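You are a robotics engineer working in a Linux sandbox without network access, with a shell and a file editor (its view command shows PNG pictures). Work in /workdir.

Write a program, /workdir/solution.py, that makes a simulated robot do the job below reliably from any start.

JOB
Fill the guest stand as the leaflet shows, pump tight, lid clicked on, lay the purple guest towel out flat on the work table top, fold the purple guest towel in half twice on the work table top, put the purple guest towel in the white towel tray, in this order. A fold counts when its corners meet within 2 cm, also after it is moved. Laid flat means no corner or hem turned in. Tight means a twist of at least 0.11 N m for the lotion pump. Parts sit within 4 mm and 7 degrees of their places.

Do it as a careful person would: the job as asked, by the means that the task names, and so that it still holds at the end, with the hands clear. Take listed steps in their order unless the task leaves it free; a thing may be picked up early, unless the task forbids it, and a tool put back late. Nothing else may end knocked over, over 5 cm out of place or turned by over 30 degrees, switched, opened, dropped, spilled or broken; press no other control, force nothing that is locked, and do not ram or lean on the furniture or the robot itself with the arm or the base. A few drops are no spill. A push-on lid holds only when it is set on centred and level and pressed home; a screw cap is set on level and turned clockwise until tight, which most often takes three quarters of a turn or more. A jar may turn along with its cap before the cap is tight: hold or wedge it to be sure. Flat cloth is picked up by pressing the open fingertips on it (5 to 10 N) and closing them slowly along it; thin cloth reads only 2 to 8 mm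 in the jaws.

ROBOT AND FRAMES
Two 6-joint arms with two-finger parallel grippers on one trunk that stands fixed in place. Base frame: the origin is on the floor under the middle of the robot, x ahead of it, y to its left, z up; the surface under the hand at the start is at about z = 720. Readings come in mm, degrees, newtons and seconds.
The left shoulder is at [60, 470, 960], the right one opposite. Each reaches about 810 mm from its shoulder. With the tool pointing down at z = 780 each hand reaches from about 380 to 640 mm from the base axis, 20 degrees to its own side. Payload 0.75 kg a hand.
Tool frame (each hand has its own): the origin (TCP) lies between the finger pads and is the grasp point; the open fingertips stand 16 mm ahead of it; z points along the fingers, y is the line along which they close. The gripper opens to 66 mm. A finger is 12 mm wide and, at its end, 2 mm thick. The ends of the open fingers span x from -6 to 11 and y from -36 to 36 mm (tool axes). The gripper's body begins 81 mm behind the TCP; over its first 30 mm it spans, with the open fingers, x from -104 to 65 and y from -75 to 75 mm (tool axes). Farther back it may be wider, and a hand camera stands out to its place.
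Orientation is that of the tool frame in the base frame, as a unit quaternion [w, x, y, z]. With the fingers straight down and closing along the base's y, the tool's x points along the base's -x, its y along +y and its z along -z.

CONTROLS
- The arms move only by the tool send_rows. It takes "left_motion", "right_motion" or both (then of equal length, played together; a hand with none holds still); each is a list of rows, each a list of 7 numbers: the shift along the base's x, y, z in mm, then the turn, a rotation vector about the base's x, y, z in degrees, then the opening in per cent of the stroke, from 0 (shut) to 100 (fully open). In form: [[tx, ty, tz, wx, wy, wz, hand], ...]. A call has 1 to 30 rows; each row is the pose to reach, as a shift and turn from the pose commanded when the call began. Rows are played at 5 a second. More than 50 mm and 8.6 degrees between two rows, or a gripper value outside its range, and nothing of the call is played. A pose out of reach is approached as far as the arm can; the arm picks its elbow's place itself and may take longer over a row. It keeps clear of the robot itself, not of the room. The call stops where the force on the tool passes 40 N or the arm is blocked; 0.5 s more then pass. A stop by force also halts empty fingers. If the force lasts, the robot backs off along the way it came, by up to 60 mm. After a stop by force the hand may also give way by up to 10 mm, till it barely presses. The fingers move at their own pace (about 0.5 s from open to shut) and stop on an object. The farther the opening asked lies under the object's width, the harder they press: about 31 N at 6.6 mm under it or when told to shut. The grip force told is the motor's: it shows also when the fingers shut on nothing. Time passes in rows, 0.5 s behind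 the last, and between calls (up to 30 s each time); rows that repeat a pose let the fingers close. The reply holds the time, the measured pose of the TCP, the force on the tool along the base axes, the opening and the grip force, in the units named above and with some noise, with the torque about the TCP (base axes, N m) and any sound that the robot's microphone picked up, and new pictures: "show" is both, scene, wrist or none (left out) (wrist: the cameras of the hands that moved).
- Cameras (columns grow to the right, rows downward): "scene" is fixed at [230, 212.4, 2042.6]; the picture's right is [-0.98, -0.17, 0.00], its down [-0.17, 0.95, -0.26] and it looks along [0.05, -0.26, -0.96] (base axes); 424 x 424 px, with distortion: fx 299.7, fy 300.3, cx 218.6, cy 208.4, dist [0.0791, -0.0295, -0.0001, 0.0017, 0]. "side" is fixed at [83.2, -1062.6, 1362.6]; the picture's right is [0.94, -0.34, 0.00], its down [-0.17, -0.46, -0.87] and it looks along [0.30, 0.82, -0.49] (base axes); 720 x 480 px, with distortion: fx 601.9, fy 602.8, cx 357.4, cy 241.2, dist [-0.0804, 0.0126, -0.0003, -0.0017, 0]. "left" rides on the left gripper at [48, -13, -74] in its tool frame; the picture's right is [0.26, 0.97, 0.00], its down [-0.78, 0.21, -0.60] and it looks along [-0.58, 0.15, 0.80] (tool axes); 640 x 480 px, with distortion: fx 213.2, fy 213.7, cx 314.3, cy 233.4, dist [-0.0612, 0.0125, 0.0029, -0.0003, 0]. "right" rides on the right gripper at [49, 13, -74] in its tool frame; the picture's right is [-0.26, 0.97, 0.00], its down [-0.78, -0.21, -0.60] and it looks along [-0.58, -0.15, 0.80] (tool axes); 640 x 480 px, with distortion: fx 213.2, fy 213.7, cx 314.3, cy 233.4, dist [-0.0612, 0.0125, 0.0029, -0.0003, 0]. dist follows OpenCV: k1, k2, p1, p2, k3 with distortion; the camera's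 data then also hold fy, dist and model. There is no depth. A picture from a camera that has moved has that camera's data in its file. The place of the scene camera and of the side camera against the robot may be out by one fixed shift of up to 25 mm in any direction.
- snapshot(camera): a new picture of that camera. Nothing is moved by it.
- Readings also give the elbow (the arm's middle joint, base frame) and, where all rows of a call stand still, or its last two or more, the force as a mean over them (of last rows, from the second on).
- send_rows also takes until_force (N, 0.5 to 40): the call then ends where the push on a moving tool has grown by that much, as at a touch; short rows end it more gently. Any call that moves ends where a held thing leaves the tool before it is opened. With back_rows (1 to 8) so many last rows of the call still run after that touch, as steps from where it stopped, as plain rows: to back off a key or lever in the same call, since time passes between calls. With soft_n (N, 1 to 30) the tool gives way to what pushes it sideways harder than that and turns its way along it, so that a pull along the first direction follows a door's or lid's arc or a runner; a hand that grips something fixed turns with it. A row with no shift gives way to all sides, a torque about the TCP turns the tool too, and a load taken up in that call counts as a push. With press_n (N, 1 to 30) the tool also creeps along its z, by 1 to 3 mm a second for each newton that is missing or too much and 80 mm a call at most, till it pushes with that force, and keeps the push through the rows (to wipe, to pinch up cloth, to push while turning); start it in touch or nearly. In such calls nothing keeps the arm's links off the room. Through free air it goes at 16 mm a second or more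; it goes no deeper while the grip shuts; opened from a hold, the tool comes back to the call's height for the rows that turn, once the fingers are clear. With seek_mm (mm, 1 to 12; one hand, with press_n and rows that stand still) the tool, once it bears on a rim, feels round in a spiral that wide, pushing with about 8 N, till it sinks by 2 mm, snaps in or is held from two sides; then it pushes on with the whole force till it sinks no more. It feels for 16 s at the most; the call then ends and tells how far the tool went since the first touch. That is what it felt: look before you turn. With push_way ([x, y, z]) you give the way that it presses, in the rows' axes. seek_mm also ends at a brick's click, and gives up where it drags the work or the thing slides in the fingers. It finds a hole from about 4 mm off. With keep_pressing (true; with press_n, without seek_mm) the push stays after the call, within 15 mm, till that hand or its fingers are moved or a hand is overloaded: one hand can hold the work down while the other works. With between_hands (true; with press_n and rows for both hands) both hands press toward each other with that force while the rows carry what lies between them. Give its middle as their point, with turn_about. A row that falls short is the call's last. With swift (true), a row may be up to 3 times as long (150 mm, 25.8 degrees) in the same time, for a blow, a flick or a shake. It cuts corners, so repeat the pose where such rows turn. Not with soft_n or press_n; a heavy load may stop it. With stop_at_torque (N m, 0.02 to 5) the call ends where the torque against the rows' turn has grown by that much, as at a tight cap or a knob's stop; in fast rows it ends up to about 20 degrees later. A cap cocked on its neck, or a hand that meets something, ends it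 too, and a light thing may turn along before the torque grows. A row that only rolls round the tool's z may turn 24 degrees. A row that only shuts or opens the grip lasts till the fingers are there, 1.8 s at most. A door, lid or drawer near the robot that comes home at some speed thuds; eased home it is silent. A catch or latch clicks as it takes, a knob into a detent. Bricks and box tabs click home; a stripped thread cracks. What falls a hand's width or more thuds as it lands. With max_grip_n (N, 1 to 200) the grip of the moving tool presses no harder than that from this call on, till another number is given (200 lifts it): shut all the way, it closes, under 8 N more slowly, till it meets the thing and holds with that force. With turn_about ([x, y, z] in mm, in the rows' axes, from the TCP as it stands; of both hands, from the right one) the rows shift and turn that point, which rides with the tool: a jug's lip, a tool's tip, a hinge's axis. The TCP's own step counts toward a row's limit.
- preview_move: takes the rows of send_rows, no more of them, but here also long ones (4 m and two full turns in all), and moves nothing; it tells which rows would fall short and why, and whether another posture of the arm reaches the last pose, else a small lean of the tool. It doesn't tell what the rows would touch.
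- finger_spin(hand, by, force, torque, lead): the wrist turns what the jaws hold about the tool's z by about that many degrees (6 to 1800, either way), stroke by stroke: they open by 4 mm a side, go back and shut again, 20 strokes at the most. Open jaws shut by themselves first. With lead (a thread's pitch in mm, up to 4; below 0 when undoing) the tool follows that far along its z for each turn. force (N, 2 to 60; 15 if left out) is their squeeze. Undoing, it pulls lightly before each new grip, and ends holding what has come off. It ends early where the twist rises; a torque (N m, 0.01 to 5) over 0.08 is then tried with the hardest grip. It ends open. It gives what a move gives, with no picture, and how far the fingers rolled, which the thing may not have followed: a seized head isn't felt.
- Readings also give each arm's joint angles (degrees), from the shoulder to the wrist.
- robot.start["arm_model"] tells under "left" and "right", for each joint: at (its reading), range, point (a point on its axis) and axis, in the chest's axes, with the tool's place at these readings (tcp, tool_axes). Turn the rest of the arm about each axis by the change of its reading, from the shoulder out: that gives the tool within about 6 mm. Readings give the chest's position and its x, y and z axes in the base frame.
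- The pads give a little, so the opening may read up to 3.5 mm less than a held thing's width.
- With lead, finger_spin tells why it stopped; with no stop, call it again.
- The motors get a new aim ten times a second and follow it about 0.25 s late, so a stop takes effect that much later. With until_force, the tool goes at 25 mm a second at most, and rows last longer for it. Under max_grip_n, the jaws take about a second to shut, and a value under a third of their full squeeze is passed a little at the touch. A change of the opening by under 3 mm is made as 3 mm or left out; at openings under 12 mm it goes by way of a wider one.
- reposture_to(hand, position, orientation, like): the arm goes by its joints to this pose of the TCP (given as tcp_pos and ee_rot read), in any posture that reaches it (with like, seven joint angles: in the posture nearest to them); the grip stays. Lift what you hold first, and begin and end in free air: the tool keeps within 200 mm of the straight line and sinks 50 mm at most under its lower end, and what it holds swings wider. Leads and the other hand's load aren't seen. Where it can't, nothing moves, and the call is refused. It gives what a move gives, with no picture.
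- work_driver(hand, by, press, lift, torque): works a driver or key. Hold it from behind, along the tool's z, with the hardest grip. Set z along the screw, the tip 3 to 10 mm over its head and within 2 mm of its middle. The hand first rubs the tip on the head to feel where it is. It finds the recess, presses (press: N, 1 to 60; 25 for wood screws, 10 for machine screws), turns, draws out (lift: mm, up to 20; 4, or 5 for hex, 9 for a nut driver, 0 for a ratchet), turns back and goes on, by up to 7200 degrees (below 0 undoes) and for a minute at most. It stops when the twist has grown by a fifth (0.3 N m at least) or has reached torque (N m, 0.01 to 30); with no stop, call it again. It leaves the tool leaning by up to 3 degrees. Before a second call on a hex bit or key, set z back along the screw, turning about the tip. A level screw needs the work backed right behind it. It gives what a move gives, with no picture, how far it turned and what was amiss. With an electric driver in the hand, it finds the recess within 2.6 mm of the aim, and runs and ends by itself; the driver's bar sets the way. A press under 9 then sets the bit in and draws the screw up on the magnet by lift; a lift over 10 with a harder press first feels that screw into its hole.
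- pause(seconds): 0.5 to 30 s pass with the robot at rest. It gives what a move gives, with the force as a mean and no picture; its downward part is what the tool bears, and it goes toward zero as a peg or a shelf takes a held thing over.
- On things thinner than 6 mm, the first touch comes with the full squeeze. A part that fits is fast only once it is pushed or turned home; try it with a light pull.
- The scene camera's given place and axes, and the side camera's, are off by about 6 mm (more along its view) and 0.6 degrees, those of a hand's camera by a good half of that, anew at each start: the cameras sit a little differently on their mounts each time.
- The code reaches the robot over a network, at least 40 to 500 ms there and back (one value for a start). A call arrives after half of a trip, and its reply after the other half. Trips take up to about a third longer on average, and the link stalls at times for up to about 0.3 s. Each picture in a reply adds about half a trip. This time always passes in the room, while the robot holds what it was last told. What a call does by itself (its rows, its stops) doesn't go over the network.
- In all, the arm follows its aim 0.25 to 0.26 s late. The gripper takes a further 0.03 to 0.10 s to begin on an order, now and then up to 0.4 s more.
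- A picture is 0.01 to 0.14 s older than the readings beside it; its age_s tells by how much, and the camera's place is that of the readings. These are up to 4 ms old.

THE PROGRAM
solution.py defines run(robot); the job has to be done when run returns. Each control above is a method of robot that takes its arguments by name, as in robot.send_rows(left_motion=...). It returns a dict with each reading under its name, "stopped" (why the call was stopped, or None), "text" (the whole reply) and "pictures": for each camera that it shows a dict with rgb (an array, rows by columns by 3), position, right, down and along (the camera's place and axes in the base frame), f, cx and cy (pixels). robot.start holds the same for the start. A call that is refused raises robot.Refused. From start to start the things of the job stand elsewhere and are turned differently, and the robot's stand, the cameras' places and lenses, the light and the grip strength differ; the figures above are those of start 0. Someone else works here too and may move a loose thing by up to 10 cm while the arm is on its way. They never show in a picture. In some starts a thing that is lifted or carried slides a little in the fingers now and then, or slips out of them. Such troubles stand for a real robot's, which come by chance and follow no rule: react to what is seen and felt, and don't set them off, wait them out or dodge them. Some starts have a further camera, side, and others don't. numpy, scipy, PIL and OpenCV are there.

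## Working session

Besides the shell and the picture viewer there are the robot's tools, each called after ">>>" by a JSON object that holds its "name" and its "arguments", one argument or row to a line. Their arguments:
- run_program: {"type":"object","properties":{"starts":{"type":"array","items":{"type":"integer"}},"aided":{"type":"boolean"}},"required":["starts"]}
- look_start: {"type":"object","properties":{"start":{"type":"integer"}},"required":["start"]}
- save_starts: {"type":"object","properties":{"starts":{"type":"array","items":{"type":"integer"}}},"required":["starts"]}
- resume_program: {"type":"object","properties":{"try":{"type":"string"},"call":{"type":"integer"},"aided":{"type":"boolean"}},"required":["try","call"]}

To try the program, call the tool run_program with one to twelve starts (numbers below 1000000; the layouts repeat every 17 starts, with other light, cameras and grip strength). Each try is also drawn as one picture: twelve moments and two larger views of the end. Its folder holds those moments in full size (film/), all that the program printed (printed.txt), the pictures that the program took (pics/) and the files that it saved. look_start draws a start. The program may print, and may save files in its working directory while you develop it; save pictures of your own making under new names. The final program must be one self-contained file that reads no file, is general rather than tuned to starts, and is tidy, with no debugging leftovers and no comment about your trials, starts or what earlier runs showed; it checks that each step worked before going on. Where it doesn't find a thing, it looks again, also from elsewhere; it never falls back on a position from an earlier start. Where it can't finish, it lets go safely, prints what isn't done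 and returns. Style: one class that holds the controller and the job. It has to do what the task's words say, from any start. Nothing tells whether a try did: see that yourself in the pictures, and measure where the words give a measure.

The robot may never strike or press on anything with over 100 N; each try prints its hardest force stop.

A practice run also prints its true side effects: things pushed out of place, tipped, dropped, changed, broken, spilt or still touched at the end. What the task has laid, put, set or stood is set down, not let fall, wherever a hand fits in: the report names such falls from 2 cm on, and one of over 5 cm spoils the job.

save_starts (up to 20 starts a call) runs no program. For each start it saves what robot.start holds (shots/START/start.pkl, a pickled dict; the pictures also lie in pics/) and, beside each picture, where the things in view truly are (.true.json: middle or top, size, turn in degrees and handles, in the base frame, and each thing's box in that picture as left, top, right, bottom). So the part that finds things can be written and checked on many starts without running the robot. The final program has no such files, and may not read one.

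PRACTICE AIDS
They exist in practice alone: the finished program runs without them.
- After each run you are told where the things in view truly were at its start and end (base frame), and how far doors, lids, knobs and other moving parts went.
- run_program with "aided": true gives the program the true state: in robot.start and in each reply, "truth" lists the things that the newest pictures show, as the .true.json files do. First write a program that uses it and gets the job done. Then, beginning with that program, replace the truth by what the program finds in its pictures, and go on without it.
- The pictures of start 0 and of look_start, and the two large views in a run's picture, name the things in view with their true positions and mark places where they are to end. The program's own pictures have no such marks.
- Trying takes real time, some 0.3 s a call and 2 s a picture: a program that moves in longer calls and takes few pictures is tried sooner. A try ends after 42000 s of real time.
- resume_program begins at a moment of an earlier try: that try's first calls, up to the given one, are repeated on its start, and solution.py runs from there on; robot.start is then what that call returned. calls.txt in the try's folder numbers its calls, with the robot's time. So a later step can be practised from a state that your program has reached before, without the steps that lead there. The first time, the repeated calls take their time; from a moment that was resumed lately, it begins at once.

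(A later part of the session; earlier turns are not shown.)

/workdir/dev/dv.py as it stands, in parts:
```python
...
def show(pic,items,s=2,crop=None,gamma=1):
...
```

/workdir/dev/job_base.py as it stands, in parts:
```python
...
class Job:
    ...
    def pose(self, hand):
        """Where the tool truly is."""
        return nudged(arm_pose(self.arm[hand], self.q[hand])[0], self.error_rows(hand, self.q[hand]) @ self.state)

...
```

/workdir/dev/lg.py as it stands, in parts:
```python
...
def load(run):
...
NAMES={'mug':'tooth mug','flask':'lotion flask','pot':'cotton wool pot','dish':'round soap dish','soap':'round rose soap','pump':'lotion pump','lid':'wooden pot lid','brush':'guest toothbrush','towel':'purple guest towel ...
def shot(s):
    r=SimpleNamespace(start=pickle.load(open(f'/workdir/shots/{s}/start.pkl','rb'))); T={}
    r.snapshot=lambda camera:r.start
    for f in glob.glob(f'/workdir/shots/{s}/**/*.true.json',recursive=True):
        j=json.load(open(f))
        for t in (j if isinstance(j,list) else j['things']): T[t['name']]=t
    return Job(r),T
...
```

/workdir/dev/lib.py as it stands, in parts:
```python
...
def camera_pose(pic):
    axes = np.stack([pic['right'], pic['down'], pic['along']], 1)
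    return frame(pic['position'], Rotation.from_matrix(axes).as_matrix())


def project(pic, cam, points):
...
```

```bash
cd /workdir/dev; sed -n 1,260p job_stand.py
```

```text
    # ------------------------------------------------------------ where the things are

    def where(self, name):
        """The middle of a thing's foot."""
        board, point = self.stands[name]
        return apply(self.board(board), point)

    def note(self, name, point):
        board = 'stand' if self.over('stand', point) else 'blue tray'
        self.stands[name] = board, apply(inverse(self.board(board)), point)

    def over(self, board, points, margin=0.0):
        return (np.abs(apply(inverse(self.board(board)), points)[..., :2]) < np.add(BOARDS[board][:2], margin)).all(-1)

    def ground(self, points):
        """The height of what a thing would stand on at these points."""
        return TABLE + np.where(self.over('stand', points), STAND_TOP, np.where(self.over('blue tray', points), TRAY_FLOOR, 0))

    def cylinders(self, skip=()):
        """All that stands about, as upright cylinders (x, y, radius, foot, top)."""
        out = []
        for name in self.stands:
            if name not in skip and name != self.load:
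                x, y, z = self.where(name)
                solids = THINGS[name].solids if name in THINGS else FIXTURES[name]
                out += [(x, y, radius, z + foot, z + top) for radius, foot, top in solids]
        return out

    def load_mask(self, view):
        """Where the thing in the hand hides the room."""
        mask = np.zeros_like(view.hidden)
        if self.load in THINGS and view.hand == 'right':
            for radius, foot, top in THINGS[self.load].solids:
                points = apply(self.in_hand, surface_of([(0, 0, radius + 1.5, foot, top)]))
                pixels = project(view.pic, self.mount['right'], points)
                cv2.fillConvexPoly(mask, cv2.convexHull(np.round(pixels).astype(np.int32)), 1)
        return mask

    def check(self, name, view, foot=None):
        """Fit a standing thing near foot, or near where it was; gives its foot and how well it fits."""
        foot = self.where(name) if foot is None else foot
        others = self.cylinders([name])
        pose, _, share = fit_round(THINGS[name], view, frame(foot), [4, 4, 0.6, 0.2, 0.2, 0.1], others, hidden=view.covered)
        return pose[:3, 3], share * (tint_share(THINGS[name], view, pose, others) > 0.25)

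    def search(self, name, view, middle, span):
        """Search a view for a standing thing within span of middle; tells whether it was found."""
        steps = np.arange(-span, span, 3.0)
        feet = np.stack(np.meshgrid(middle[0] + steps, middle[1] + steps, TABLE), -1).reshape(-1, 3)
        feet[:, 2] = self.ground(feet) + PUMP_FOOT * (name == 'pump')
        for x, y, radius, _, _ in self.cylinders([name, 'holder']):
            feet = feet[np.hypot(feet[:, 0] - x, feet[:, 1] - y) > radius + THINGS[name].solids[0][0] - 6]
        if name == 'pump':
            feet = feet[self.over('blue tray', feet, -10)]
        fits = [(score, *self.check(name, view, foot)) for score, foot in round_guesses(THINGS[name], view, feet, 5)]
        _, foot, share = max(fits, key=lambda fit: fit[2] + 0.5 * fit[0], default=(0, None, 0))
        if share > 0.45:
            self.note(name, foot)
        return share > 0.45

    def look_down(self, hand, point, height=270.0, heading=0.0):
        """Take a view from over point."""
        for lean, back in ((-10, 0), (0, 30), (10, 70), (25, 130), (35, 200)):
            spot = np.r_[point[:2], TABLE + height] - back * turn([0, 0, heading])[:, 0]
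            goal = tool_at(spot, tool_axes(heading, lean), self.mount[hand][:3, 3])
            if self.room_in_joints(hand, goal) > 2 and goal[0, 3] > PEDESTAL[0] + 20:
                break
        self.travel(hand, goal, STROKE, show=True)
        return self.look(hand)

    def views_of(self, hand, point, first=270):
        """Views of a place, from one side after another."""
        for x, y, height, heading in ((0, 0, first, 0), (-20, -40, 290, 30), (-20, 50, 290, -30), (50, 0, 340, 0), (0, 0, 230, 60)):
            yield self.look_down(hand, np.add(point[:2], [x, y]), height, heading)

    def locate_board(self, hand, name, point):
        self.known.discard(name)
        if not any(self.find_board(view, name) for view in self.views_of(hand, point)):
            raise Trouble(f'the {name} was not found')

    def locate(self, name, point, span=130, height=270):
        """Find a standing thing anew; gives the view that showed it."""
        self.stands.pop(name, None)
        for view in self.views_of('right', point, height):
            if self.search(name, view, point, span):
                return view
        raise Trouble(f'the {name} was not found')

    def survey(self):
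        """Find the tray, the stand and all that is to go onto it."""
        view = self.look('right')
        for name, ahead in (('blue tray', 0), ('stand', 150)):
            if not self.find_board(view, name):
                self.locate_board('right', name, self.pose('right')[:2, 3] + [ahead, 0])
        self.note('socket', apply(self.board('stand'), SOCKET * [1, 1, 0]))
        for board, names in (('stand', ['lid']), ('blue tray', ['mug', 'flask', 'soap', 'dish', 'pot', 'pump'])):
            view = self.look_down('right', self.board(board)[:3, 3])
            for name in [name for name in names if not self.search(name, view, self.board(board)[:3, 3], 130)]:
                self.locate(name, self.board(board)[:3, 3], 220)
        self.note('holder', self.where('pump') - [0, 0, PUMP_FOOT])

    # ------------------------------------------------------------ keeping clear

    def room_in_joints(self, hand, goal):
        """How far, in degrees, the joints stay from their limits with the tool at goal; negative if out of reach."""
        bearing, heading = self.bearing(hand, goal[:3, 3] - 200 * goal[:3, 2]), heading_of(goal)
        side = 1 if hand == 'right' else -1
        return self.joints_for(hand, goal, np.array([side * bearing, 25, 80, 0, 70, side * wrap(bearing - heading)]))[1]

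    def obstacles(self, skip=()):
        points = [[(PEDESTAL[0] - back, y, z) for y in range(-650, 650, 20)
                   for back, z in ((0, PEDESTAL[1]), (0, PEDESTAL[1] - 25), (25, PEDESTAL[1]), (50, PEDESTAL[1]))]]
        if self.cylinders(skip):
            points.append(surface_of(self.cylinders(skip)))
        if 'stand' in self.known:
            points.append(apply(self.board('stand'), [(x, y, STAND_TOP) for x in range(-66, 67, 22) for y in range(-105, 106, 21)]))
        return np.concatenate(points)

    def room(self, hand, pose, opening, points, with_load=False):
        """The least distance of the hand, and of its load if asked, from the points."""
        points = points[np.linalg.norm(points - pose[:3, 3], axis=1) < 240]
        if not len(points):
            return 100.0
        room = room_between(hand_boxes(hand, opening), pose, points)
        if with_load and hand == 'right' and self.load:
            local = apply(inverse(pose @ self.in_hand), points)
            radius, length = BULK[self.load]
            beyond = np.c_[np.hypot(local[:, 0], local[:, 1]) - radius, -local[:, 2], local[:, 2] - length]
            room = min(room, np.linalg.norm(beyond.clip(0), axis=1).min())
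        return room

    def travel(self, hand, goal, opening=None, **options):
        """Go up, across and down to goal, no higher than is needed to clear everything."""
        start, points = self.pose(hand), self.obstacles()
        size = max(self.gap(hand), opening or 0)
        steps = int(2 + np.abs(offset(goal, start) / [15, 15, 1e3, 10, 10, 10]).max())
        for height in np.arange(min(start[2, 3], goal[2, 3]), 1100, 8.0):
            tops = [lifted(pose, max(0, height - pose[2, 3])) for pose in (start, goal)]
            way = self.way_round(hand, *tops)
            poses = along_path(way, np.linspace(0, 1, len(way)), np.linspace(0, 1, steps + 1))
            if min(self.room(hand, pose, size, points, True) for pose in poses) > 9:
                break
        stopped = self.move(hand, way + [goal], opening, **options)
        if stopped:
            self.move(hand, lifted(self.pose(hand), 40))
            raise Trouble(f'the {hand} arm was stopped: {stopped}')

    def way_round(self, hand, start, goal):
        """Poses from start to goal that turn the hand the way round which its wrist allows."""
        bearings = [self.bearing(hand, pose[:3, 3] - 200 * pose[:3, 2]) for pose in (start, goal)]
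        ends = [bearing + wrap(heading_of(pose) - bearing) for bearing, pose in zip(bearings, (start, goal))]
        unturned = frame(goal[:3, 3], turn([0, 0, ends[0] - ends[1]]) @ goal[:3, :3])
        shares = np.linspace(0, 1, 2 + int(abs(ends[1] - ends[0]) / 45))
        return [frame(pose[:3, 3], turn([0, 0, share * (ends[1] - ends[0])]) @ pose[:3, :3])
                for pose, share in zip(along_path([start, unturned], [0, 1], shares), shares)]

    def roomiest(self, poses, opening, skip, rise=60.0):
        """Of (cost, pose) pairs for the right hand, the reachable pose with most room, at and above it."""
        points = self.obstacles(skip)
        rooms = [min(self.room('right', lifted(pose, up), opening, points) for up in (0, 15, 30)) for _, pose in poses]
        for k in np.argsort([cost - min(room, 14) for room, (cost, _) in zip(rooms, poses)]):
            if rooms[k] > 0 and all(self.room_in_joints('right', lifted(poses[k][1], up)) > 3 for up in (-5, rise)):
                return poses[k][1]
        raise Trouble('there is no room for the hand')

    # ------------------------------------------------------------ picking up and setting down

    def lean_for(self, point):
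        """How far the tool has to lean outward to reach point with ease."""
        return next((lean for lean in (0, 8, 16, 24) if self.room_in_joints('right', tool_at(point, tool_axes(10, lean))) > 7), 30)

    def pick(self, name, goal, headings=range(-120, 121, 15)):
        """Take a standing thing between the fingers and lift it a little, held so that it can be set down at goal."""
        thing = THINGS[name]
        (width, height), top = thing.grip, max(solid[2] for solid in thing.solids)
        opening = min(STROKE, max(width + 16, 36))
        for _ in range(5):
            foot = self.where(name)
            lean = max(self.lean_for(point + [0, 0, height]) for point in (foot, goal))
            grasp = self.roomiest([(abs(heading) / 30, tool_at(foot + [0, 0, height], tool_axes(heading, lean), PAD))
                                   for heading in headings], opening, [name, 'holder'])
            self.travel('right', lifted(grasp, top - height + 30), opening, show=True)
            for rise in (top - height + 8, 0):
                seen, share = self.check(name, self.look('right'))
                if share < 0.4 or np.linalg.norm(seen - foot) > 8:
                    break
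                self.note(name, seen)
                grasp = tool_at(np.r_[seen[:2], foot[2] + height], grasp[:3, :3], PAD)
                if rise:
                    self.move('right', lifted(grasp, rise), speed=60, show=True)
            else:
                self.settle('right', lifted(grasp, top - height + 8), 1.5)
                if not self.move('right', grasp, speed=40, until_force=12) and self.close_on(name, grasp):
                    return
                self.grip({'right': opening})
            self.move('right', lifted(self.pose('right'), top - height + 10))
            self.locate(name, foot)
        raise Trouble(f'the {name} could not be picked up')

    def close_on(self, name, grasp):
        width = THINGS[name].grip[0]
        self.settle('right', grasp, 1.5, 2)
        self.grip({'right': max(0.0, width - 12)}, 5)
        if abs(self.gap('right') + 1.5 - width) > 4:
            return False
        self.in_hand = inverse(self.pose('right')) @ frame(self.where(name))
        self.in_hand[1, 3] *= 0.3
        self.load = name
        return True

    def see_load(self, view):
        """Measure how the load lies in the fingers, also if it has slid or tipped; tells whether it was seen there."""
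        thing, tool = THINGS[self.load], self.pose('right')
        if self.gap('right') < thing.grip[0] - 6:
            return False
        pose, pads = tool @ self.in_hand, apply(tool, PAD)
        lever = np.eye(6)
        lever[:3, 3:] = np.radians(np.cross(np.eye(3), pose[:3, 3] - pads)).T
        mix = lever @ np.kron(np.eye(2), tool[:3, :3]) * [1.5, 0.8, 1.5, 1.0, 2.0, 0.2]
        fits = [fit_round(thing, view, pose, mix @ mix.T)]
        for slides, tips in (((4, 8, 13, -4), (0,)), ((0, 5, 10), (-7, 7, -14, 14, -22, 22))):
            if max(fit[2] for fit in fits) < 0.62:
                fits += [fit_round(thing, view, nudged(pose, lever @ np.r_[0, 0, -slide, tip * tool[:3, 1]]), mix @ mix.T)
                         for slide in slides for tip in tips]
        pose, _, share = max(fits, key=lambda fit: fit[2] + 0.06 * (fit is fits[0]))
        say('    load', len(fits), round(share, 2), (inverse(tool) @ pose)[:3, 3], turn_of(pose[:3, :3])[:2])
        if share > 0.4 and self.load == 'pump':
            x, y, z = pose[:3, 3]
            tip, _, seen = fit_round(TUBE, view, pose, [1.5, 1.5, 0.1, 0.1, 0.1, 0.1], [(x, y, 13.3, z + 33, z + 47.5)], (5, 3, 2))
            say('    tip', round(seen, 2), tip[:3, 3] - pose[:3, 3])
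            if seen > 0.6:
                swing = np.degrees(np.cross(tip[:3, 3] - pose[:3, 3], pose[:3, 2]) / 45)
                pose = frame(tip[:3, 3], turn(swing) @ pose[:3, :3])
        if share > 0.4:
            self.in_hand = inverse(tool) @ pose
        return share > 0.4

    def holding(self, foot, heading):
        """The tool pose in which the load stands upright with its foot at foot."""
        axes = tool_axes(heading)
        up = axes @ self.in_hand[:3, 2]
        tilt = np.cross(up, [0, 0, 1])
        return tool_at(foot, turn(unit(tilt) * np.degrees(np.arccos(min(1.0, up[2])))) @ axes, self.in_hand[:3, 3])

    def load_foot(self):
        return (self.pose('right') @ self.in_hand)[:3, 3]

    def align(self, target, heading, within, under=None):
        """Bring the load's foot to target(), by sight; under is the thing that it is to go onto."""
        for _ in range(6):
            view = self.look('right')
            if not self.see_load(view):
                raise Slipped(f'the {self.load} slipped')
            if under:
                foot, share = self.check(under, view)
                say('    under', round(share, 2), foot - self.where(under))
                if share > 0.3 and np.linalg.norm(foot - self.where(under)) < 3:
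                    self.note(under, np.r_[foot[:2], self.where(under)[2]])
            goal, miss = self.holding(target(), heading), self.load_foot() - target()
```

```bash
cd /workdir/dev; sed -n 261,483p job_stand.py; cat hooks.py e3.py build.py lg.py dv.py
```

```text
            if np.hypot(*miss[:2]) < within and abs(miss[2]) < 2 and np.abs(offset(goal, self.pose('right'))[3:]).max() < 1:
                break
            self.move('right', nudged(goal, np.r_[miss * 0.15, 0, 0, 0]), speed=40, show=True)
        say('  aligned', _, miss)

    def carry(self, target, rise, skip=(), headings=range(-120, 121, 15)):
        """Carry the load until its foot hovers by rise over target; gives the hand's heading."""
        poses = [(abs(heading) / 30, self.holding(target, heading)) for heading in headings]
        best = self.roomiest(poses, min(STROKE, self.gap('right') + 14), skip, rise + 25)
        self.travel('right', lifted(best, rise), speed=100, show=True)
        return next(heading for heading, (_, pose) in zip(headings, poses) if pose is best)

    def lower(self, foot, heading):
        """Lower the load toward foot, with the soft arm as a spring; gives how far above it the load has stayed."""
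        self.move('right', self.holding(foot, heading), speed=25, touch=True)
        return self.load_foot()[2] - foot[2]

    def insert(self, seat, depth, heading, within=0.7, under=None, force=2.5):
        """Lower the load onto seat(), which lies by depth under the rim that it has to pass."""
        for _ in range(8):
            self.align(lambda: seat() + [0, 0, depth + 4], heading, within, under)
            entry = min(depth + 2, 8)
            left = self.lower(seat() + [0, 0, depth - entry], heading)
            say('  lowered', left, self.load_foot() - seat(), self.reply['right_force'])
            if left < entry - 3:
                self.lower(self.pressing('right', seat(), force), heading)
                say('  seated', self.load_foot() - seat(), self.reply['right_force'])
                if self.load_foot()[2] < seat()[2] + max(2.5, min(5, depth / 2)):
                    return
            self.move('right', self.holding(seat() + [0, 0, depth + 5], heading), speed=40, show=True)
        raise Trouble(f'the {self.load} would not go into its place')

    def let_go(self):
        """Open the fingers and draw the hand up clear of the load."""
        name, top = self.load, BULK[self.load][1]
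        self.move('right', self.pose('right'))
        self.note(name, self.load_foot())
        self.load = None
        self.grip({'right': min(STROKE, self.gap('right') + 14)}, 4)
        tips = apply(self.pose('right'), TIP)[2]
        self.move('right', lifted(self.pose('right'), self.where(name)[2] + top + 15 - tips), speed=70, show=True)

    # ------------------------------------------------------------ filling the stand

    def place_of(self, name):
        """Where the foot of a thing belongs."""
        well, height = PLACES[name]
        return apply(self.board('stand'), [*WELLS[well][:2], STAND_TOP - WELL_DEPTH + height])

    def seat(self, name):
        """Stand a thing in its well."""
        self.pick(name, self.place_of(name))
        heading = self.carry(self.place_of(name), WELL_DEPTH + 12)
        self.insert(lambda: self.place_of(name), WELL_DEPTH, heading)
        self.empty.discard(name)
        self.let_go()
        say('check', self.check(name, self.look('right'), self.place_of(name)), self.place_of(name))

    def park(self, name):
        """Set a thing aside on the emptiest spot of the tray."""
        spots = apply(self.board('blue tray'), [(x, y, TRAY_FLOOR) for x in range(-20, 49, 4) for y in range(-72, 73, 4)])
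        spot = max(spots, key=lambda p: min(np.hypot(p[0] - x, p[1] - y) - r for x, y, r, _, _ in self.cylinders([name])))
        self.pick(name, spot)
        heading = self.carry(spot, 12)
        self.align(lambda: spot + [0, 0, 6], heading, 3)
        say('  parked', self.lower(spot - [0, 0, 4], heading))
        self.let_go()

    def lay_soap(self):
        self.pick('soap', self.place_of('soap'))
        heading = self.carry(self.place_of('soap'), 22, ['dish'])
        self.insert(lambda: self.place_of('soap'), 8, heading, 1.2)
        self.let_go()

    def close_pot(self):
        """Set the lid on the pot and press it home."""
        self.pick('lid', self.place_of('lid'))

        def rim(rise=0.0):
            return self.where('pot') + [0, 0, PLACES['lid'][1] + rise]

        heading = self.carry(rim(), 22, ['pot'])
        for _ in range(4):
            self.align(lambda: rim(12), heading, 0.7, 'pot')
            if self.lower(rim(2), heading) < 3.5:
                for force in (12, 22, 28):
                    self.heard = ''
                    self.bear_down(heading, force)
                    say('  lid', force, self.load_foot() - rim(), self.heard)
                    if self.heard:
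                        return self.let_go()
            self.move('right', self.holding(rim(13), heading), speed=40, show=True)
        raise Trouble('the lid would not click on')

    def nozzle_bearing(self, view, pose):
        """Which way the nozzle of the pump at pose points, in degrees about its axis."""
        angles = np.arange(-180, 180, 3.0)
        gold = view.lab[..., 2] * (1 - view.hidden)

        def level(side):
            points = [apply(frame(axes=turn([0, 0, a])), [(r, side, NOZZLE[1]) for r in range(15, 24, 2)]) for a in angles]
            return sample(gold, project(view.pic, view.cam, apply(pose, points))).mean(1)

        return angles[np.argmax(level(0) - np.maximum(level(-5), level(5)))]

    def heading(self, hand='right'):
        return heading_of(self.pose(hand))

    def bearing(self, hand, point):
        """The direction of a point from the hand's shoulder."""
        out = point[:2] - self.arm[hand]['points'][0][:2]
        return np.degrees(np.arctan2(out[1], out[0]))

    def pressing(self, hand, point, force):
        """Where to aim so that the soft arm presses straight down on point with about that force."""
        return point - force / 0.8 * (turn([0, 0, self.bearing(hand, point)]) @ [0.47, 0, 1])

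    def set_pump(self):
        """Take the pump from its holder, hang it into the flask and start its thread."""
        view = self.locate('pump', self.where('pump'), 110, 210)
        self.note('holder', self.where('pump') - [0, 0, PUMP_FOOT])
        nozzle = wrap(self.nozzle_bearing(view, frame(self.where('pump'))), 180)
        self.pick('pump', self.place_of('pump'), [nozzle + side for side in (0, -20, 20)])
        self.move('right', lifted(self.pose('right'), 56), speed=40)

        def neck(rise=0.0):
            return self.where('flask') + [0, 0, PUMP_LOOSE + rise]

        heading = self.carry(neck(), 50, ['flask'], [self.bearing('right', neck()) + 155])
        self.insert(lambda: neck(12), 64 - PUMP_LOOSE, heading, 0.7, 'flask', 0)
        for _ in range(3):
            self.align(lambda: neck(9), heading, 0.9, 'flask')
            if self.lower(neck(-2), heading) < 4.8:
                break
        self.bear_down(heading, 6)
        self.twist(heading, 310)
        self.let_go()

    def see_pump(self):
        """Measure the pump on the flask; gives where its nozzle points."""
        view = self.look('right')
        foot, share = self.check('flask', view)
        if share > 0.3 and np.linalg.norm(foot - self.place_of('flask')) < 2.5:
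            self.note('flask', np.r_[foot[:2], self.place_of('flask')[2]])
        guess = np.r_[self.where('flask')[:2], self.where('pump')[2]]
        pose, _, share = fit_round(THINGS['pump'], view, frame(guess), [0.5, 0.5, 2, 0.3, 0.3, 0.1])
        say('  pump seen', round(share, 2), pose[:3, 3] - self.place_of('flask'), rel(self.robot, 'pump'), rel(self.robot, 'flask'))
        height = np.clip(pose[2, 3] - self.where('flask')[2], PLACES['pump'][1], PUMP_LOOSE)
        self.note('pump', self.where('flask') + [0, 0, height] if share > 0.5 else guess)
        return self.nozzle_bearing(view, frame(self.where('pump')))

    def take_head(self, highest):
        """Grip the pump's head, clear of the nozzle, with the fingertips on its collar."""
        heading = highest - max(0.0, (highest - self.see_pump() + 12) % 180 - 24)

        def grasp(rise):
            return tool_at(self.where('pump') + [0, 0, COLLAR + rise], tool_axes(heading), PAD)

        self.move('right', self.way_round('right', self.pose('right'), grasp(28)), 36, speed=80, show=True)
        self.see_pump()
        self.move('right', grasp(1.5), speed=40)
        self.settle('right', grasp(1.5), 1.2)
        self.grip({'right': 0}, 5)
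        say('  head', self.gap('right'), apply(self.pose('right'), PAD) - self.place_of('flask'))
        if abs(self.gap('right') - 15.5) > 3:
            raise Trouble('the pump could not be gripped')
        self.load, self.in_hand = 'pump', inverse(self.pose('right')) @ frame(np.r_[apply(self.pose('right'), PAD)[:2], self.where('pump')[2]])
        self.in_hand[0, 3] = (inverse(self.pose('right')) @ frame(self.where('pump')))[0, 3]
        return heading

    def bear_down(self, heading, force):
        """Press the load down with about that force, without pushing it aside."""
        foot = np.r_[self.where(PLACES[self.load][0])[:2], self.load_foot()[2]]
        pads, aim = apply(self.holding(foot, heading), PAD), self.pressing('right', foot, force)
        self.move('right', self.pose('right'))
        for _ in range(3):
            if self.move('right', self.holding(aim, heading), speed=25, pressed=True):
                break
            miss = (apply(self.pose('right'), PAD) - pads) * [1, 1, 0]
            say('    press', miss, self.reply['right_force'], self.load_foot()[2] - foot[2], extra(self.reply))
            if np.linalg.norm(miss) < 1.5 and abs(force - self.push('right')) < 3.5:
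                break
            aim = self.pressing('right', aim - miss, np.clip(force - self.push('right'), -8, 8))

    def twist(self, heading, by):
        """Turn the pump clockwise as it is pressed; gives the new heading and whether the pump resists."""
        aim = (self.goal['right'] @ self.in_hand)[:3, 3]
        stopped = self.move('right', [self.holding(aim - [0, 0, a / 120], heading - a) for a in np.linspace(0, by, int(2 + by / 10))],
                            pressed=True, stop_at_torque=TWIST)
        heading += wrap(self.heading() - heading + by / 2) - by / 2
        felt = -self.reading('right')[:3, 2] @ self.reply['right_wrist_torque']
        say('  turn', round(heading), self.load_foot() - self.place_of('flask'), self.reply['right_force'], round(felt, 2), bool(stopped))
        return heading, bool(stopped) or felt > TWIST

    def screw_pump(self):
        """Screw the pump down until it sits low and resists again and again; pressing holds the flask still."""
        middle = self.bearing('right', self.where('flask'))
        for force in (14, 18, 20, 22, 24, 26, 26):
            heading, resisted = self.take_head(middle + 158), 0
            self.bear_down(heading, force)
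            while heading > middle - 150 and resisted < 3:
                heading, resists = self.twist(heading, min(50, heading - middle + 158))
                resisted = (resisted + 1) * resists
                if resists and resisted < 3:
                    self.bear_down(heading, force + 2)
            self.let_go()
            self.see_pump()
            if resisted > 2 and self.where('pump')[2] < self.place_of('pump')[2] + 2:
                return
        raise Trouble('the pump would not get tight')

    def face_nozzle(self):
        """Turn the flask in its well, by the pump, until the nozzle points to the front as in the leaflet."""
        middle = self.bearing('right', self.where('flask'))
        for _ in range(3):
            by = (self.see_pump() - heading_of(self.board('stand')) - 180 + 20) % 360 - 20
            say('  nozzle off', by)
            if abs(by) < 6:
                return
            heading = self.take_head(middle + min(158, by / 2 + 90))
            foot, by = self.load_foot(), min(by, heading - middle + 158)
            self.move('right', [self.holding(foot, heading - a) for a in np.linspace(0, by, int(2 + abs(by) / 10))])
            self.let_go()


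# ================================================================ development only
import pickle, time, traceback
np.set_printoptions(suppress=True, linewidth=200, precision=1)
class Logged:
    def __init__(s, robot):
        s.robot, s.start, s.Refused, s.log, s.job, s.truth = robot, robot.start, robot.Refused, [], None, {}
        s.note(robot.start)
    def note(s, r):
        for t in r.get('truth') or []: s.truth[t['name']] = t
    def __getattr__(s, name):
        f = getattr(s.robot, name)
        def g(**k):
            r = f(**k); s.note(r)
            light = dict(r); light['pictures'] = {c: {a: b for a, b in p.items() if a != 'rgb'} for c, p in (r.get('pictures') or {}).items()}
            s.log.append({'name': name, 'args': k, 'reply': light}); return r
        return g
def say(*a): print(*a, file=open('log.txt', 'a'))
def dev(robot, body):
    L = Logged(robot); J = Job(L); views = []
    look = J.look
    def spy(hand, *a, **k):
        v = look(hand, *a, **k); views.append((len(L.log), hand, v, J.pose(hand), J.gap(hand), dict(L.truth))); v.more = dict(boards={b: J.board(b) for b in BOARDS}, load=J.load, in_hand=J.in_hand, stands=dict(J.stands)); return v
    J.look = spy
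    try: body(J, L)
    except Exception as e: print('CRASH', repr(e)); say(traceback.format_exc())
    V = [dict(call=n, hand=h, cam=v.cam, pose=p, gap=g, truth=t, fitted=v.fitted, tag=getattr(v, 'tag', None), **v.more,
              pic={a: b for a, b in v.pic.items() if a != 'rgb'}) for n, h, v, p, g, t in views]
    pickle.dump(dict(start=robot.start, log=L.log, views=V, state=J.state, cov=J.cov, mount=J.mount, table=J.table, opening=J.opening,
                     known=J.known), open('log.pkl', 'wb'))
NAMES = {'mug': 'tooth mug', 'flask': 'lotion flask', 'pot': 'cotton wool pot', 'dish': 'round soap dish', 'soap': 'round rose soap', 'pump': 'lotion pump', 'lid': 'wooden pot lid', 'brush': 'guest toothbrush', 'towel': 'purple guest towel', 'stand': 'guest stand'}
def rel(L, n):
    if NAMES[n] not in L.truth: return ''
    t, s = L.truth[NAMES[n]], L.truth['guest stand']; p = apply(inverse(board_pose([*s['centre'][:2], s['yaw'] + 90])), [*t['centre'][:2], t['foot_top_z'][0]])
    return 'TRUE %s %s tilt %s yaw %s' % (n, p.round(), t['tilt'], t['yaw'])
def extra(r): return [x[:150] for x in r['text'].split('\n') if not x.startswith(('left', 'chest', 'right_', 'right joints', 'time', 'pictures', 'truth'))]
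def body(J, L):
    J.survey()
    for f, a, n in ((J.seat, ['mug'], 'mug'), (J.seat, ['flask'], 'flask'), (J.set_pump, [], 'pump'), (J.screw_pump, [], 'pump'), (J.face_nozzle, [], 'pump'), (J.park, ['lid'], 'lid'), (J.seat, ['pot'], 'pot'), (J.seat, ['dish'], 'dish'), (J.close_pot, [], 'lid'), (J.lay_soap, [], 'soap')):
        say('==', n, len(L.log)); f(*a); say(rel(L, n))
    T = J.look_down('right', J.board('blue tray')[:3, 3] - [40, 0, 0], 200)
    for hd, ln in ((0, 0), (90, 0), (-90, 0), (180, 0), (0, -25)):
        J.travel('right', tool_at(apply(J.board('blue tray'), [-45, -16, 75]), tool_axes(hd * 0.85, ln)), 66, show=True); J.look('right')
def run(robot): dev(robot, body)
import sys
parts=['core.py','arms.py','shapes.py','things.py','cloth.py','job_base.py','job_stand.py','job_towel.py','job_main.py']
import os
os.chdir('/workdir/dev')
src=''.join(open(p).read() for p in parts if os.path.exists(p))
open('lib.py','w').write(src)
if len(sys.argv)>1:
    tail='' if sys.argv[1]=='final' else open('hooks.py').read()+open(sys.argv[1]).read()
    open('../solution.py','w').write(src+tail)
from lib import *
from dv import show,sheet,pickle,json,glob,Image,bundle,marks
def load(run):
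    d=f'/workdir/runs/{run}'; L=pickle.load(open(d+'/log.pkl','rb'))
    F={c:sorted(glob.glob(f'{d}/pics/*_{c}.png'),key=lambda f:int(f.split('/')[-1].split('_')[0])) for c in('left','right','scene','side')}
    n={c:sum(1 for l in L['log'] if c in l['reply']['pictures']) for c in F}; F={c:F[c][len(F[c])-n[c]:] for c in F}
    for l in L['log']:
        for c,p in l['reply']['pictures'].items(): p['rgb']=np.array(Image.open(F[c].pop(0)).convert('RGB'))
    for v in L['views']:
        ls=[l for l in L['log'][:v['call']] if v['hand'] in l['reply']['pictures']]
        v['pic']=(ls[-1]['reply'] if ls else L['start'])['pictures'][v['hand']]
    return L
def view_of(L,v):
    h=v['hand']; m=finger_mask(v['pic'],L['mount'][h],v['gap']); return SimpleNamespace(pic=v['pic'],cam=v['cam'],lab=lab_image(v['pic']['rgb']),hidden=m,covered=m,hand=h,tint=tint_of(v['pic']['rgb'],L['table'][h]))
def closeup(pic,cam,c,S,n=250,up=(0,0,1)):
    a=unit(c-cam[:3,3]); r=unit(np.cross(a,up)); dn=np.cross(a,r)
    g=np.linspace(-S,S,n); P=c+g[None,:,None]*r+g[:,None,None]*dn
    return cv2.remap(pic['rgb'],project(pic,cam,P).astype(np.float32),None,cv2.INTER_CUBIC)
def label(im,t): 
    im=np.ascontiguousarray(im); cv2.putText(im,str(t),(2,12),0,.45,(0,0,0),3); cv2.putText(im,str(t),(2,12),0,.45,(255,255,255)); return im
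NAMES={'mug':'tooth mug','flask':'lotion flask','pot':'cotton wool pot','dish':'round soap dish','soap':'round rose soap','pump':'lotion pump','lid':'wooden pot lid','brush':'guest toothbrush','towel':'purple guest towel','stand':'guest stand','blue tray':'toiletries tray','white tray':'white towel tray'}
def shot(s):
    r=SimpleNamespace(start=pickle.load(open(f'/workdir/shots/{s}/start.pkl','rb'))); T={}
    r.snapshot=lambda camera:r.start
    for f in glob.glob(f'/workdir/shots/{s}/**/*.true.json',recursive=True):
        j=json.load(open(f))
        for t in (j if isinstance(j,list) else j['things']): T[t['name']]=t
    return Job(r),T
def to_est(J,T,board='blue tray'):
    t=T[NAMES[board]]; return J.board(board)@inverse(board_pose([*t['centre'][:2],t['yaw']+90]))
from core import *
import pickle, json, glob
from PIL import Image
from vis0 import sheet
def tool_T(r,h):
    q=r[h+'_ee_rot']; return frame(r[h+'_tcp_pos'],Rotation.from_quat([*q[1:],q[0]]).as_matrix())
def show(pic,items,s=2,crop=None,gamma=1):
    im=pic['rgb'] if gamma==1 else (255*(pic['rgb']/255.)**gamma).astype(np.uint8)
    im=cv2.resize(im,None,fx=s,fy=s,interpolation=cv2.INTER_CUBIC)
    for uv,col in items:
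        for u in np.asarray(uv).reshape(-1,2):
            if abs(u).max()<3000: cv2.circle(im,tuple(np.round(((u+.5)*s-.5)*16).astype(int)),14,col,-1,cv2.LINE_AA,4)
    if crop is not None:
        c=np.clip(np.array(crop),0,None).astype(int)*s; im=im[c[1]:c[3],c[0]:c[2]]
    return im
def marks(ch,seen,miss): return [(ch[seen&(miss<1),0],(0,255,0)),(ch[seen&~(miss<1),0],(255,0,0))]
np.set_printoptions(suppress=True,linewidth=200,precision=2)
def bundle(views,outline,G,Gs,X,Xs,reaches,usable=None,verbose=True):
    """views: list of (group index, lab, data); outline(G,x,data)->(chords px, contrast, seen)"""
    G0=G.copy(); nG=len(G); nx=X.shape[1]; n=nG+X.size
    for reach in reaches:
        H=np.diag(np.r_[np.asarray(Gs,float)**-2,np.tile(np.asarray(Xs,float)**-2,len(X))]); g=-H@np.r_[G-G0,X.ravel()]; E=[]
        for i,lab,d in views:
            ch,con,seen=outline(G,X[i],d); h,w=lab.shape[:2]
            seen=seen&(np.abs(ch[:,0]-[w/2,h/2])<[w/2-4,h/2-4]).all(1)
            if seen.sum()<5: continue
            c=ch[seen]; N=normals_of(c); f,s,st=edges_near(lab,c,con[seen],reach)
            sc=max(.3,reach*.3); W=np.clip((s-1.2)/3.6,0,1)*np.sqrt(s.clip(0)/s[:,:1].clip(1e-6))/(1+(f/sc)**2)**2; k=W.argmax(1); r=np.arange(len(c)); W=W[r,k]/sc**2/2; f=f[r,k]
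            z=np.r_[G,X[i]]
            J=np.stack([((outline((z+.02*e)[:nG],(z+.02*e)[nG:],d)[0][seen,0]-c[:,0])*N).sum(1)/.02 for e in np.eye(len(z))],1)
            idx=np.r_[np.arange(nG),nG+i*nx+np.arange(nx)]
            H[np.ix_(idx,idx)]+=J.T@(J*W[:,None]); g[idx]+=J.T@(W*f); E.append(np.abs(f[W>0]))
        dz=np.linalg.solve(H,g); G=G+dz[:nG]; X=X+dz[nG:].reshape(X.shape); E=np.concatenate(E)
        if verbose: print(reach,'med %.2f in %.2f'%(np.median(E),(E<1).mean()),G)
    return G,X,np.sqrt(np.diag(np.linalg.inv(H)))[:nG]
```

```bash
cd /workdir/dev; cat > t33.py <<'E'
from lg import *
L=load('018_start0')
V=L['views'][-6:]
ims=[]
for v in V:
    t=v['truth']['guest toothbrush']; print(t)
    ims.append(v['pic']['rgb'])
im=np.vstack([np.hstack(ims[:2]),np.hstack(ims[2:4]),np.hstack(ims[4:])])
Image.fromarray(im).save('../v/b.png')
E
python3 t33.py | tail -1
```

```text
{'name': 'guest toothbrush', 'centre': [263.0, -409.0, 736.0], 'size': [20.0, 12.0, 155.0], 'yaw': -4.0, 'tilt': 90, 'foot_top_z': [723.0, 748.0]}
```

View /workdir/v/b.png

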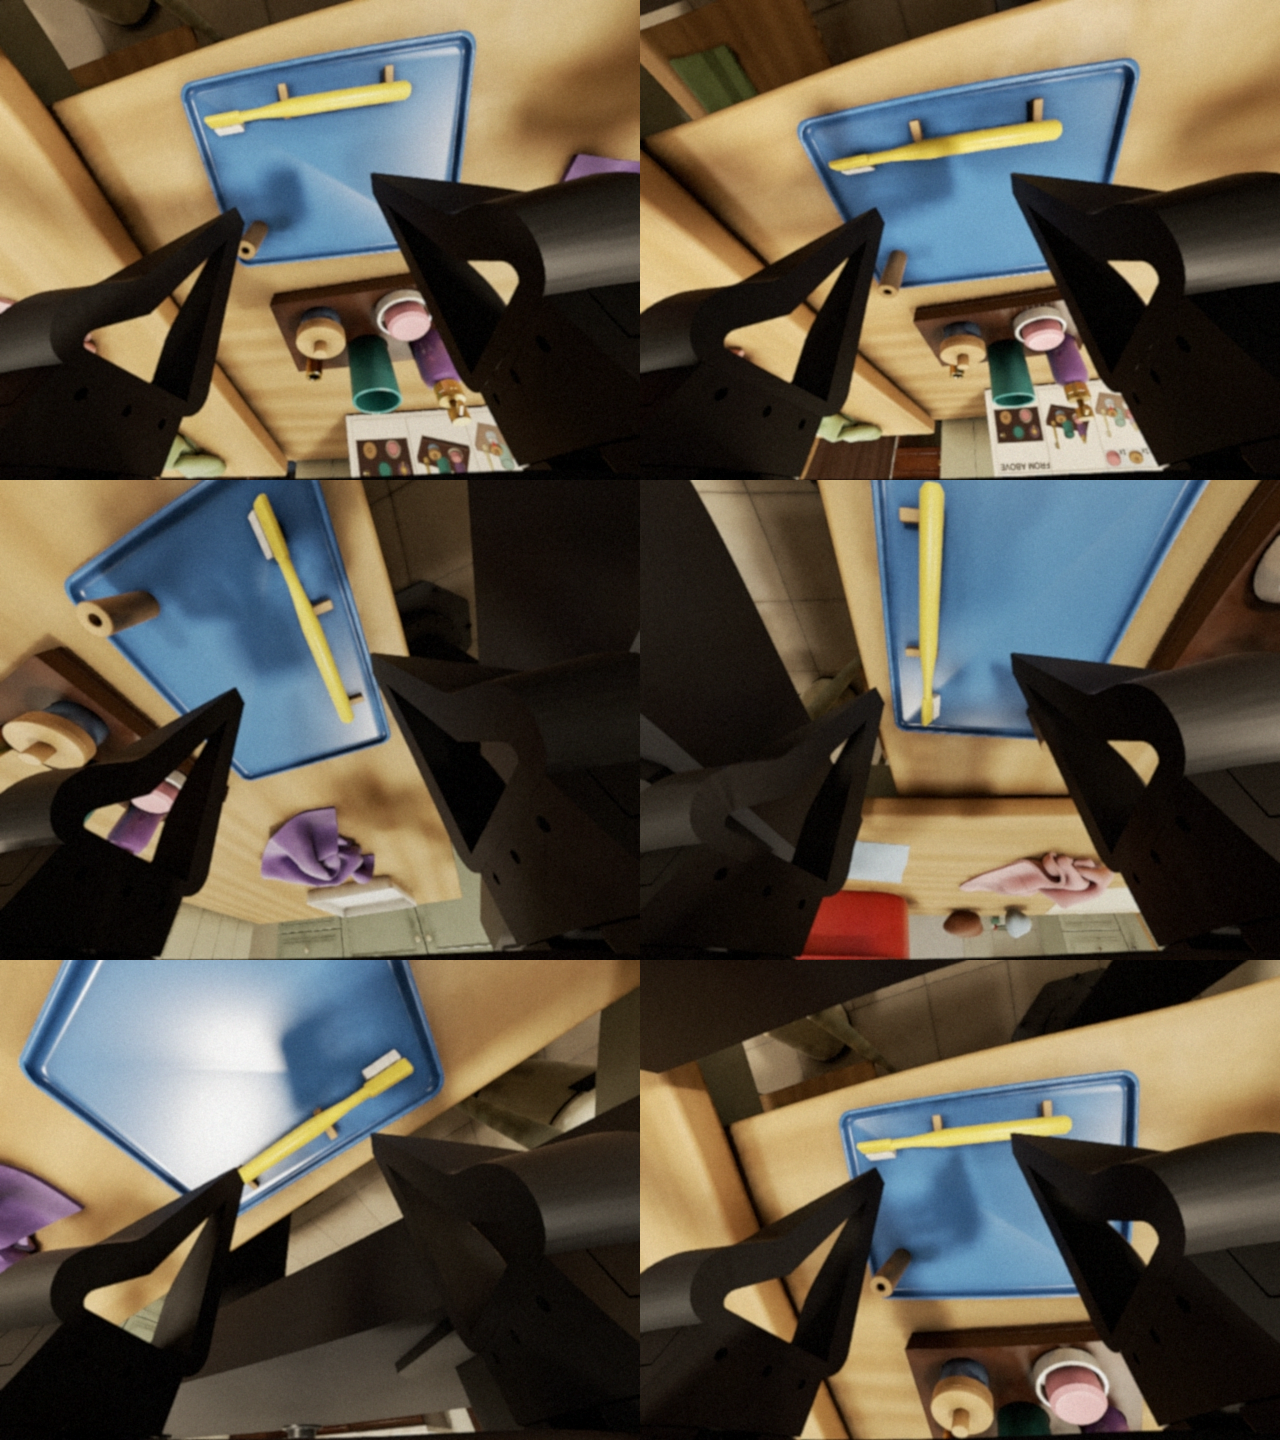

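```bash
cd /workdir/dev; cat > t34.py <<'E'
from lg import *
import os
for s in sorted(map(int,os.listdir('../shots'))):
    J,T=shot(s)
    g=lambda n:(T[NAMES[n]]['centre'][:2],T[NAMES[n]]['yaw']) if NAMES[n] in T else None
    print(s,g('brush'),g('stand'),g('towel'),g('white tray'),'side' in J.robot.start['pictures'], J.robot.start['chest position'])
E
python3 t34.py
```

```text
Traceback (most recent call last):
  File "/workdir/dev/t34.py", line 6, in <module>
    print(s,g('brush'),g('stand'),g('towel'),g('white tray'),'side' in J.robot.start['pictures'], J.robot.start['chest position'])
                                  ~^^^^^^^^^
  File "/workdir/dev/t34.py", line 5, in <lambda>
    g=lambda n:(T[NAMES[n]]['centre'][:2],T[NAMES[n]]['yaw']) if NAMES[n] in T else None
                                          ~~~~~~~~~~~^^^^^^^
KeyError: 'yaw'
```

```bash
cd /workdir/dev; sed -i "s/T\[NAMES\[n\]\]\['yaw'\]/T[NAMES[n]].get('yaw')/; s/, J.robot.start\['chest position'\]//" t34.py; python3 t34.py
```

```text
0 ([263.0, -408.0], -4.0) ([510.0, -390.0], -90.0) ([426.0, -70.0], None) ([456.0, 278.0], -85.0) True
1 ([275.0, -406.0], 0.0) ([510.0, -390.0], -90.0) ([426.0, -70.0], None) ([403.0, 280.0], -89.0) True
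2 ([267.0, -470.0], -4.0) ([510.0, -440.0], -90.0) ([426.0, -120.0], None) ([414.0, 245.0], -58.0) True
3 ([268.0, -369.0], 1.0) ([510.0, -340.0], -90.0) ([426.0, -20.0], None) ([449.0, 334.0], -99.0) True
4 ([217.0, -432.0], 5.0) ([460.0, -390.0], -90.0) ([376.0, -70.0], None) ([352.0, 260.0], -85.0) True
5 ([225.0, -406.0], 0.0) ([460.0, -390.0], -90.0) ([376.0, -70.0], None) ([403.0, 285.0], -123.0) True
6 ([318.0, -409.0], 1.0) ([560.0, -390.0], -90.0) ([476.0, -70.0], None) ([455.0, 297.0], -102.0) True
7 ([314.0, -427.0], 1.0) ([560.0, -390.0], -90.0) ([476.0, -70.0], None) ([488.0, 303.0], -114.0) True
8 ([275.0, -406.0], 0.0) ([510.0, -390.0], -90.0) ([426.0, -70.0], None) ([421.0, 283.0], -73.0) True
9 ([265.0, -422.0], -1.0) ([510.0, -390.0], -90.0) ([426.0, -70.0], None) None True
10 ([325.0, -406.0], 0.0) ([589.0, -392.0], -87.0) ([476.0, -70.0], None) ([466.0, 252.0], -73.0) True
11 ([225.0, -406.0], 0.0) ([460.0, -390.0], -90.0) ([376.0, -70.0], None) ([408.0, 295.0], -93.0) True
12 ([275.0, -405.0], 0.0) ([531.0, -392.0], -93.0) ([426.0, -70.0], None) ([400.0, 290.0], -101.0) True
13 ([225.0, -506.0], 0.0) ([460.0, -490.0], -90.0) ([376.0, -170.0], None) ([363.0, 159.0], -92.0) True
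14 ([268.0, -420.0], 3.0) ([510.0, -390.0], -90.0) ([426.0, -70.0], None) ([429.0, 293.0], -103.0) True
15 ([224.0, -411.0], -1.0) ([460.0, -390.0], -90.0) ([376.0, -70.0], None) ([389.0, 272.0], -73.0) True
16 ([325.0, -356.0], 0.0) ([560.0, -340.0], -90.0) ([476.0, -20.0], None) ([482.0, 339.0], -86.0) True
```

```bash
cd /workdir/dev; cat > t35.py <<'E'
from lg import *
J,T=shot(4)
P=J.robot.start['pictures']
ims=[]
for c,s,crop in(('side',2,(0,140,450,480)),('scene',3,(100,0,400,226))):
    p=P[c]; cam=camera_pose(p)
    it=[(project(p,cam,[(x,y,z) for y in range(-700,700,10)]),col) for x,z,col in((170,835,(255,0,0)),(100,835,(0,255,0)))]
    ims.append(show(p,it,s,crop,0.6))
Image.fromarray(np.hstack([i[:678] for i in ims])).save('../v/b.png')
E
python3 t35.py
```

```text
(no output)
```

View /workdir/v/b.png

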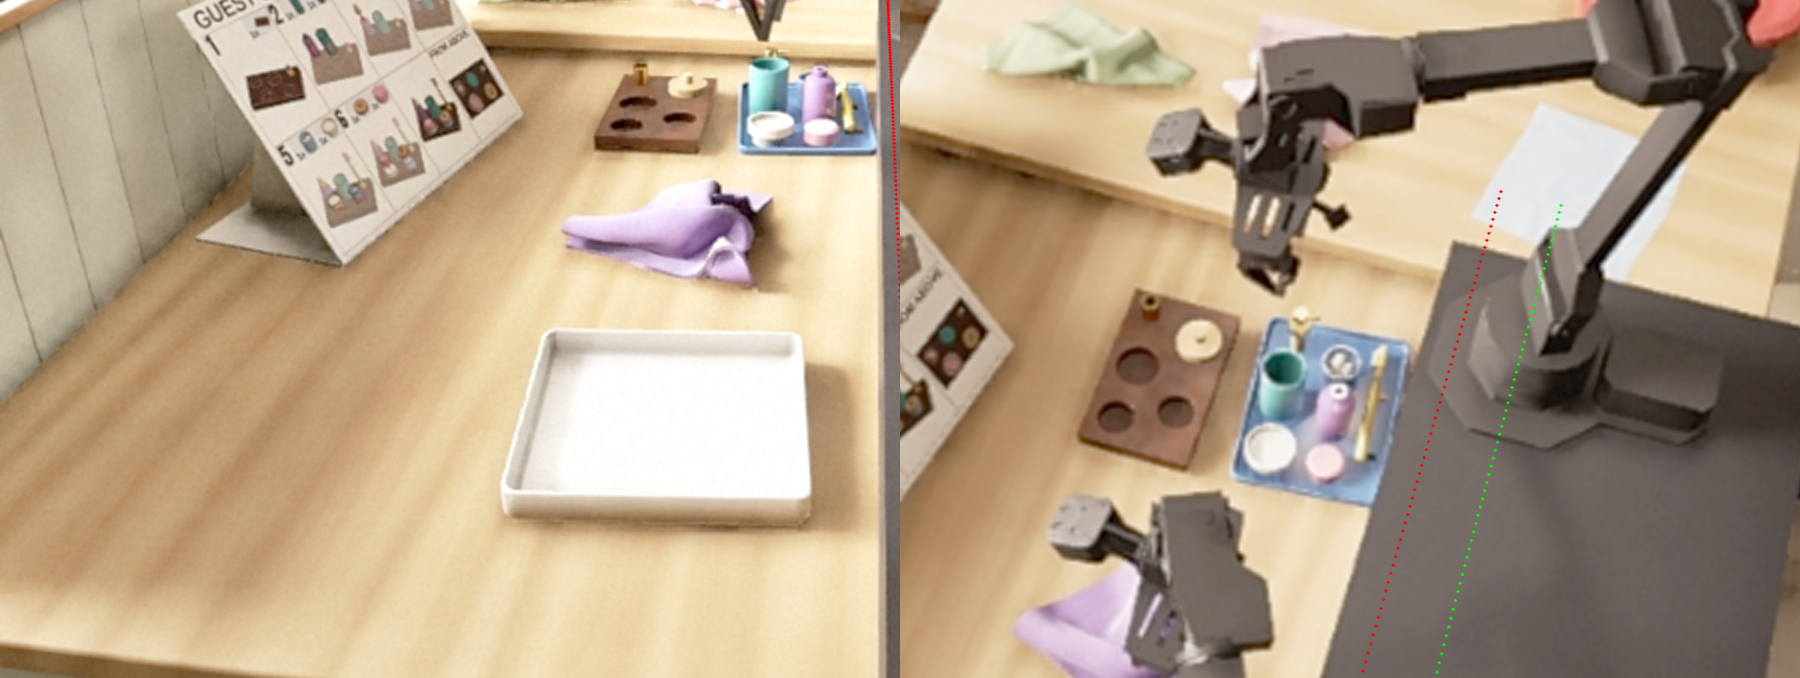

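```bash
cd /workdir/dev; cat > t35.py <<'E'
from lg import *
L=load('018_start0'); V=L['views'][-6:]
J,T=shot(4); P=J.robot.start['pictures']
S=[(P['right'],J.pose('right')@J.mount['right']),(P['left'],J.pose('left')@J.mount['left'])]+[(v['pic'],v['cam']) for v in V[2:]]
ims=[]
for p,cam in S:
    it=[(project(p,cam,[(x,y,z) for y in range(-700,700,10)]),col) for x,z,col in((200,835,(255,0,0)),(200,800,(0,255,0)),(200,870,(0,0,255)))]
    ims.append(show(p,it,1,None,0.45))
Image.fromarray(np.vstack([np.hstack(ims[:2]),np.hstack(ims[2:4]),np.hstack(ims[4:])])).save('../v/b.png')
E
python3 t35.py
```

```text
(no output)
```

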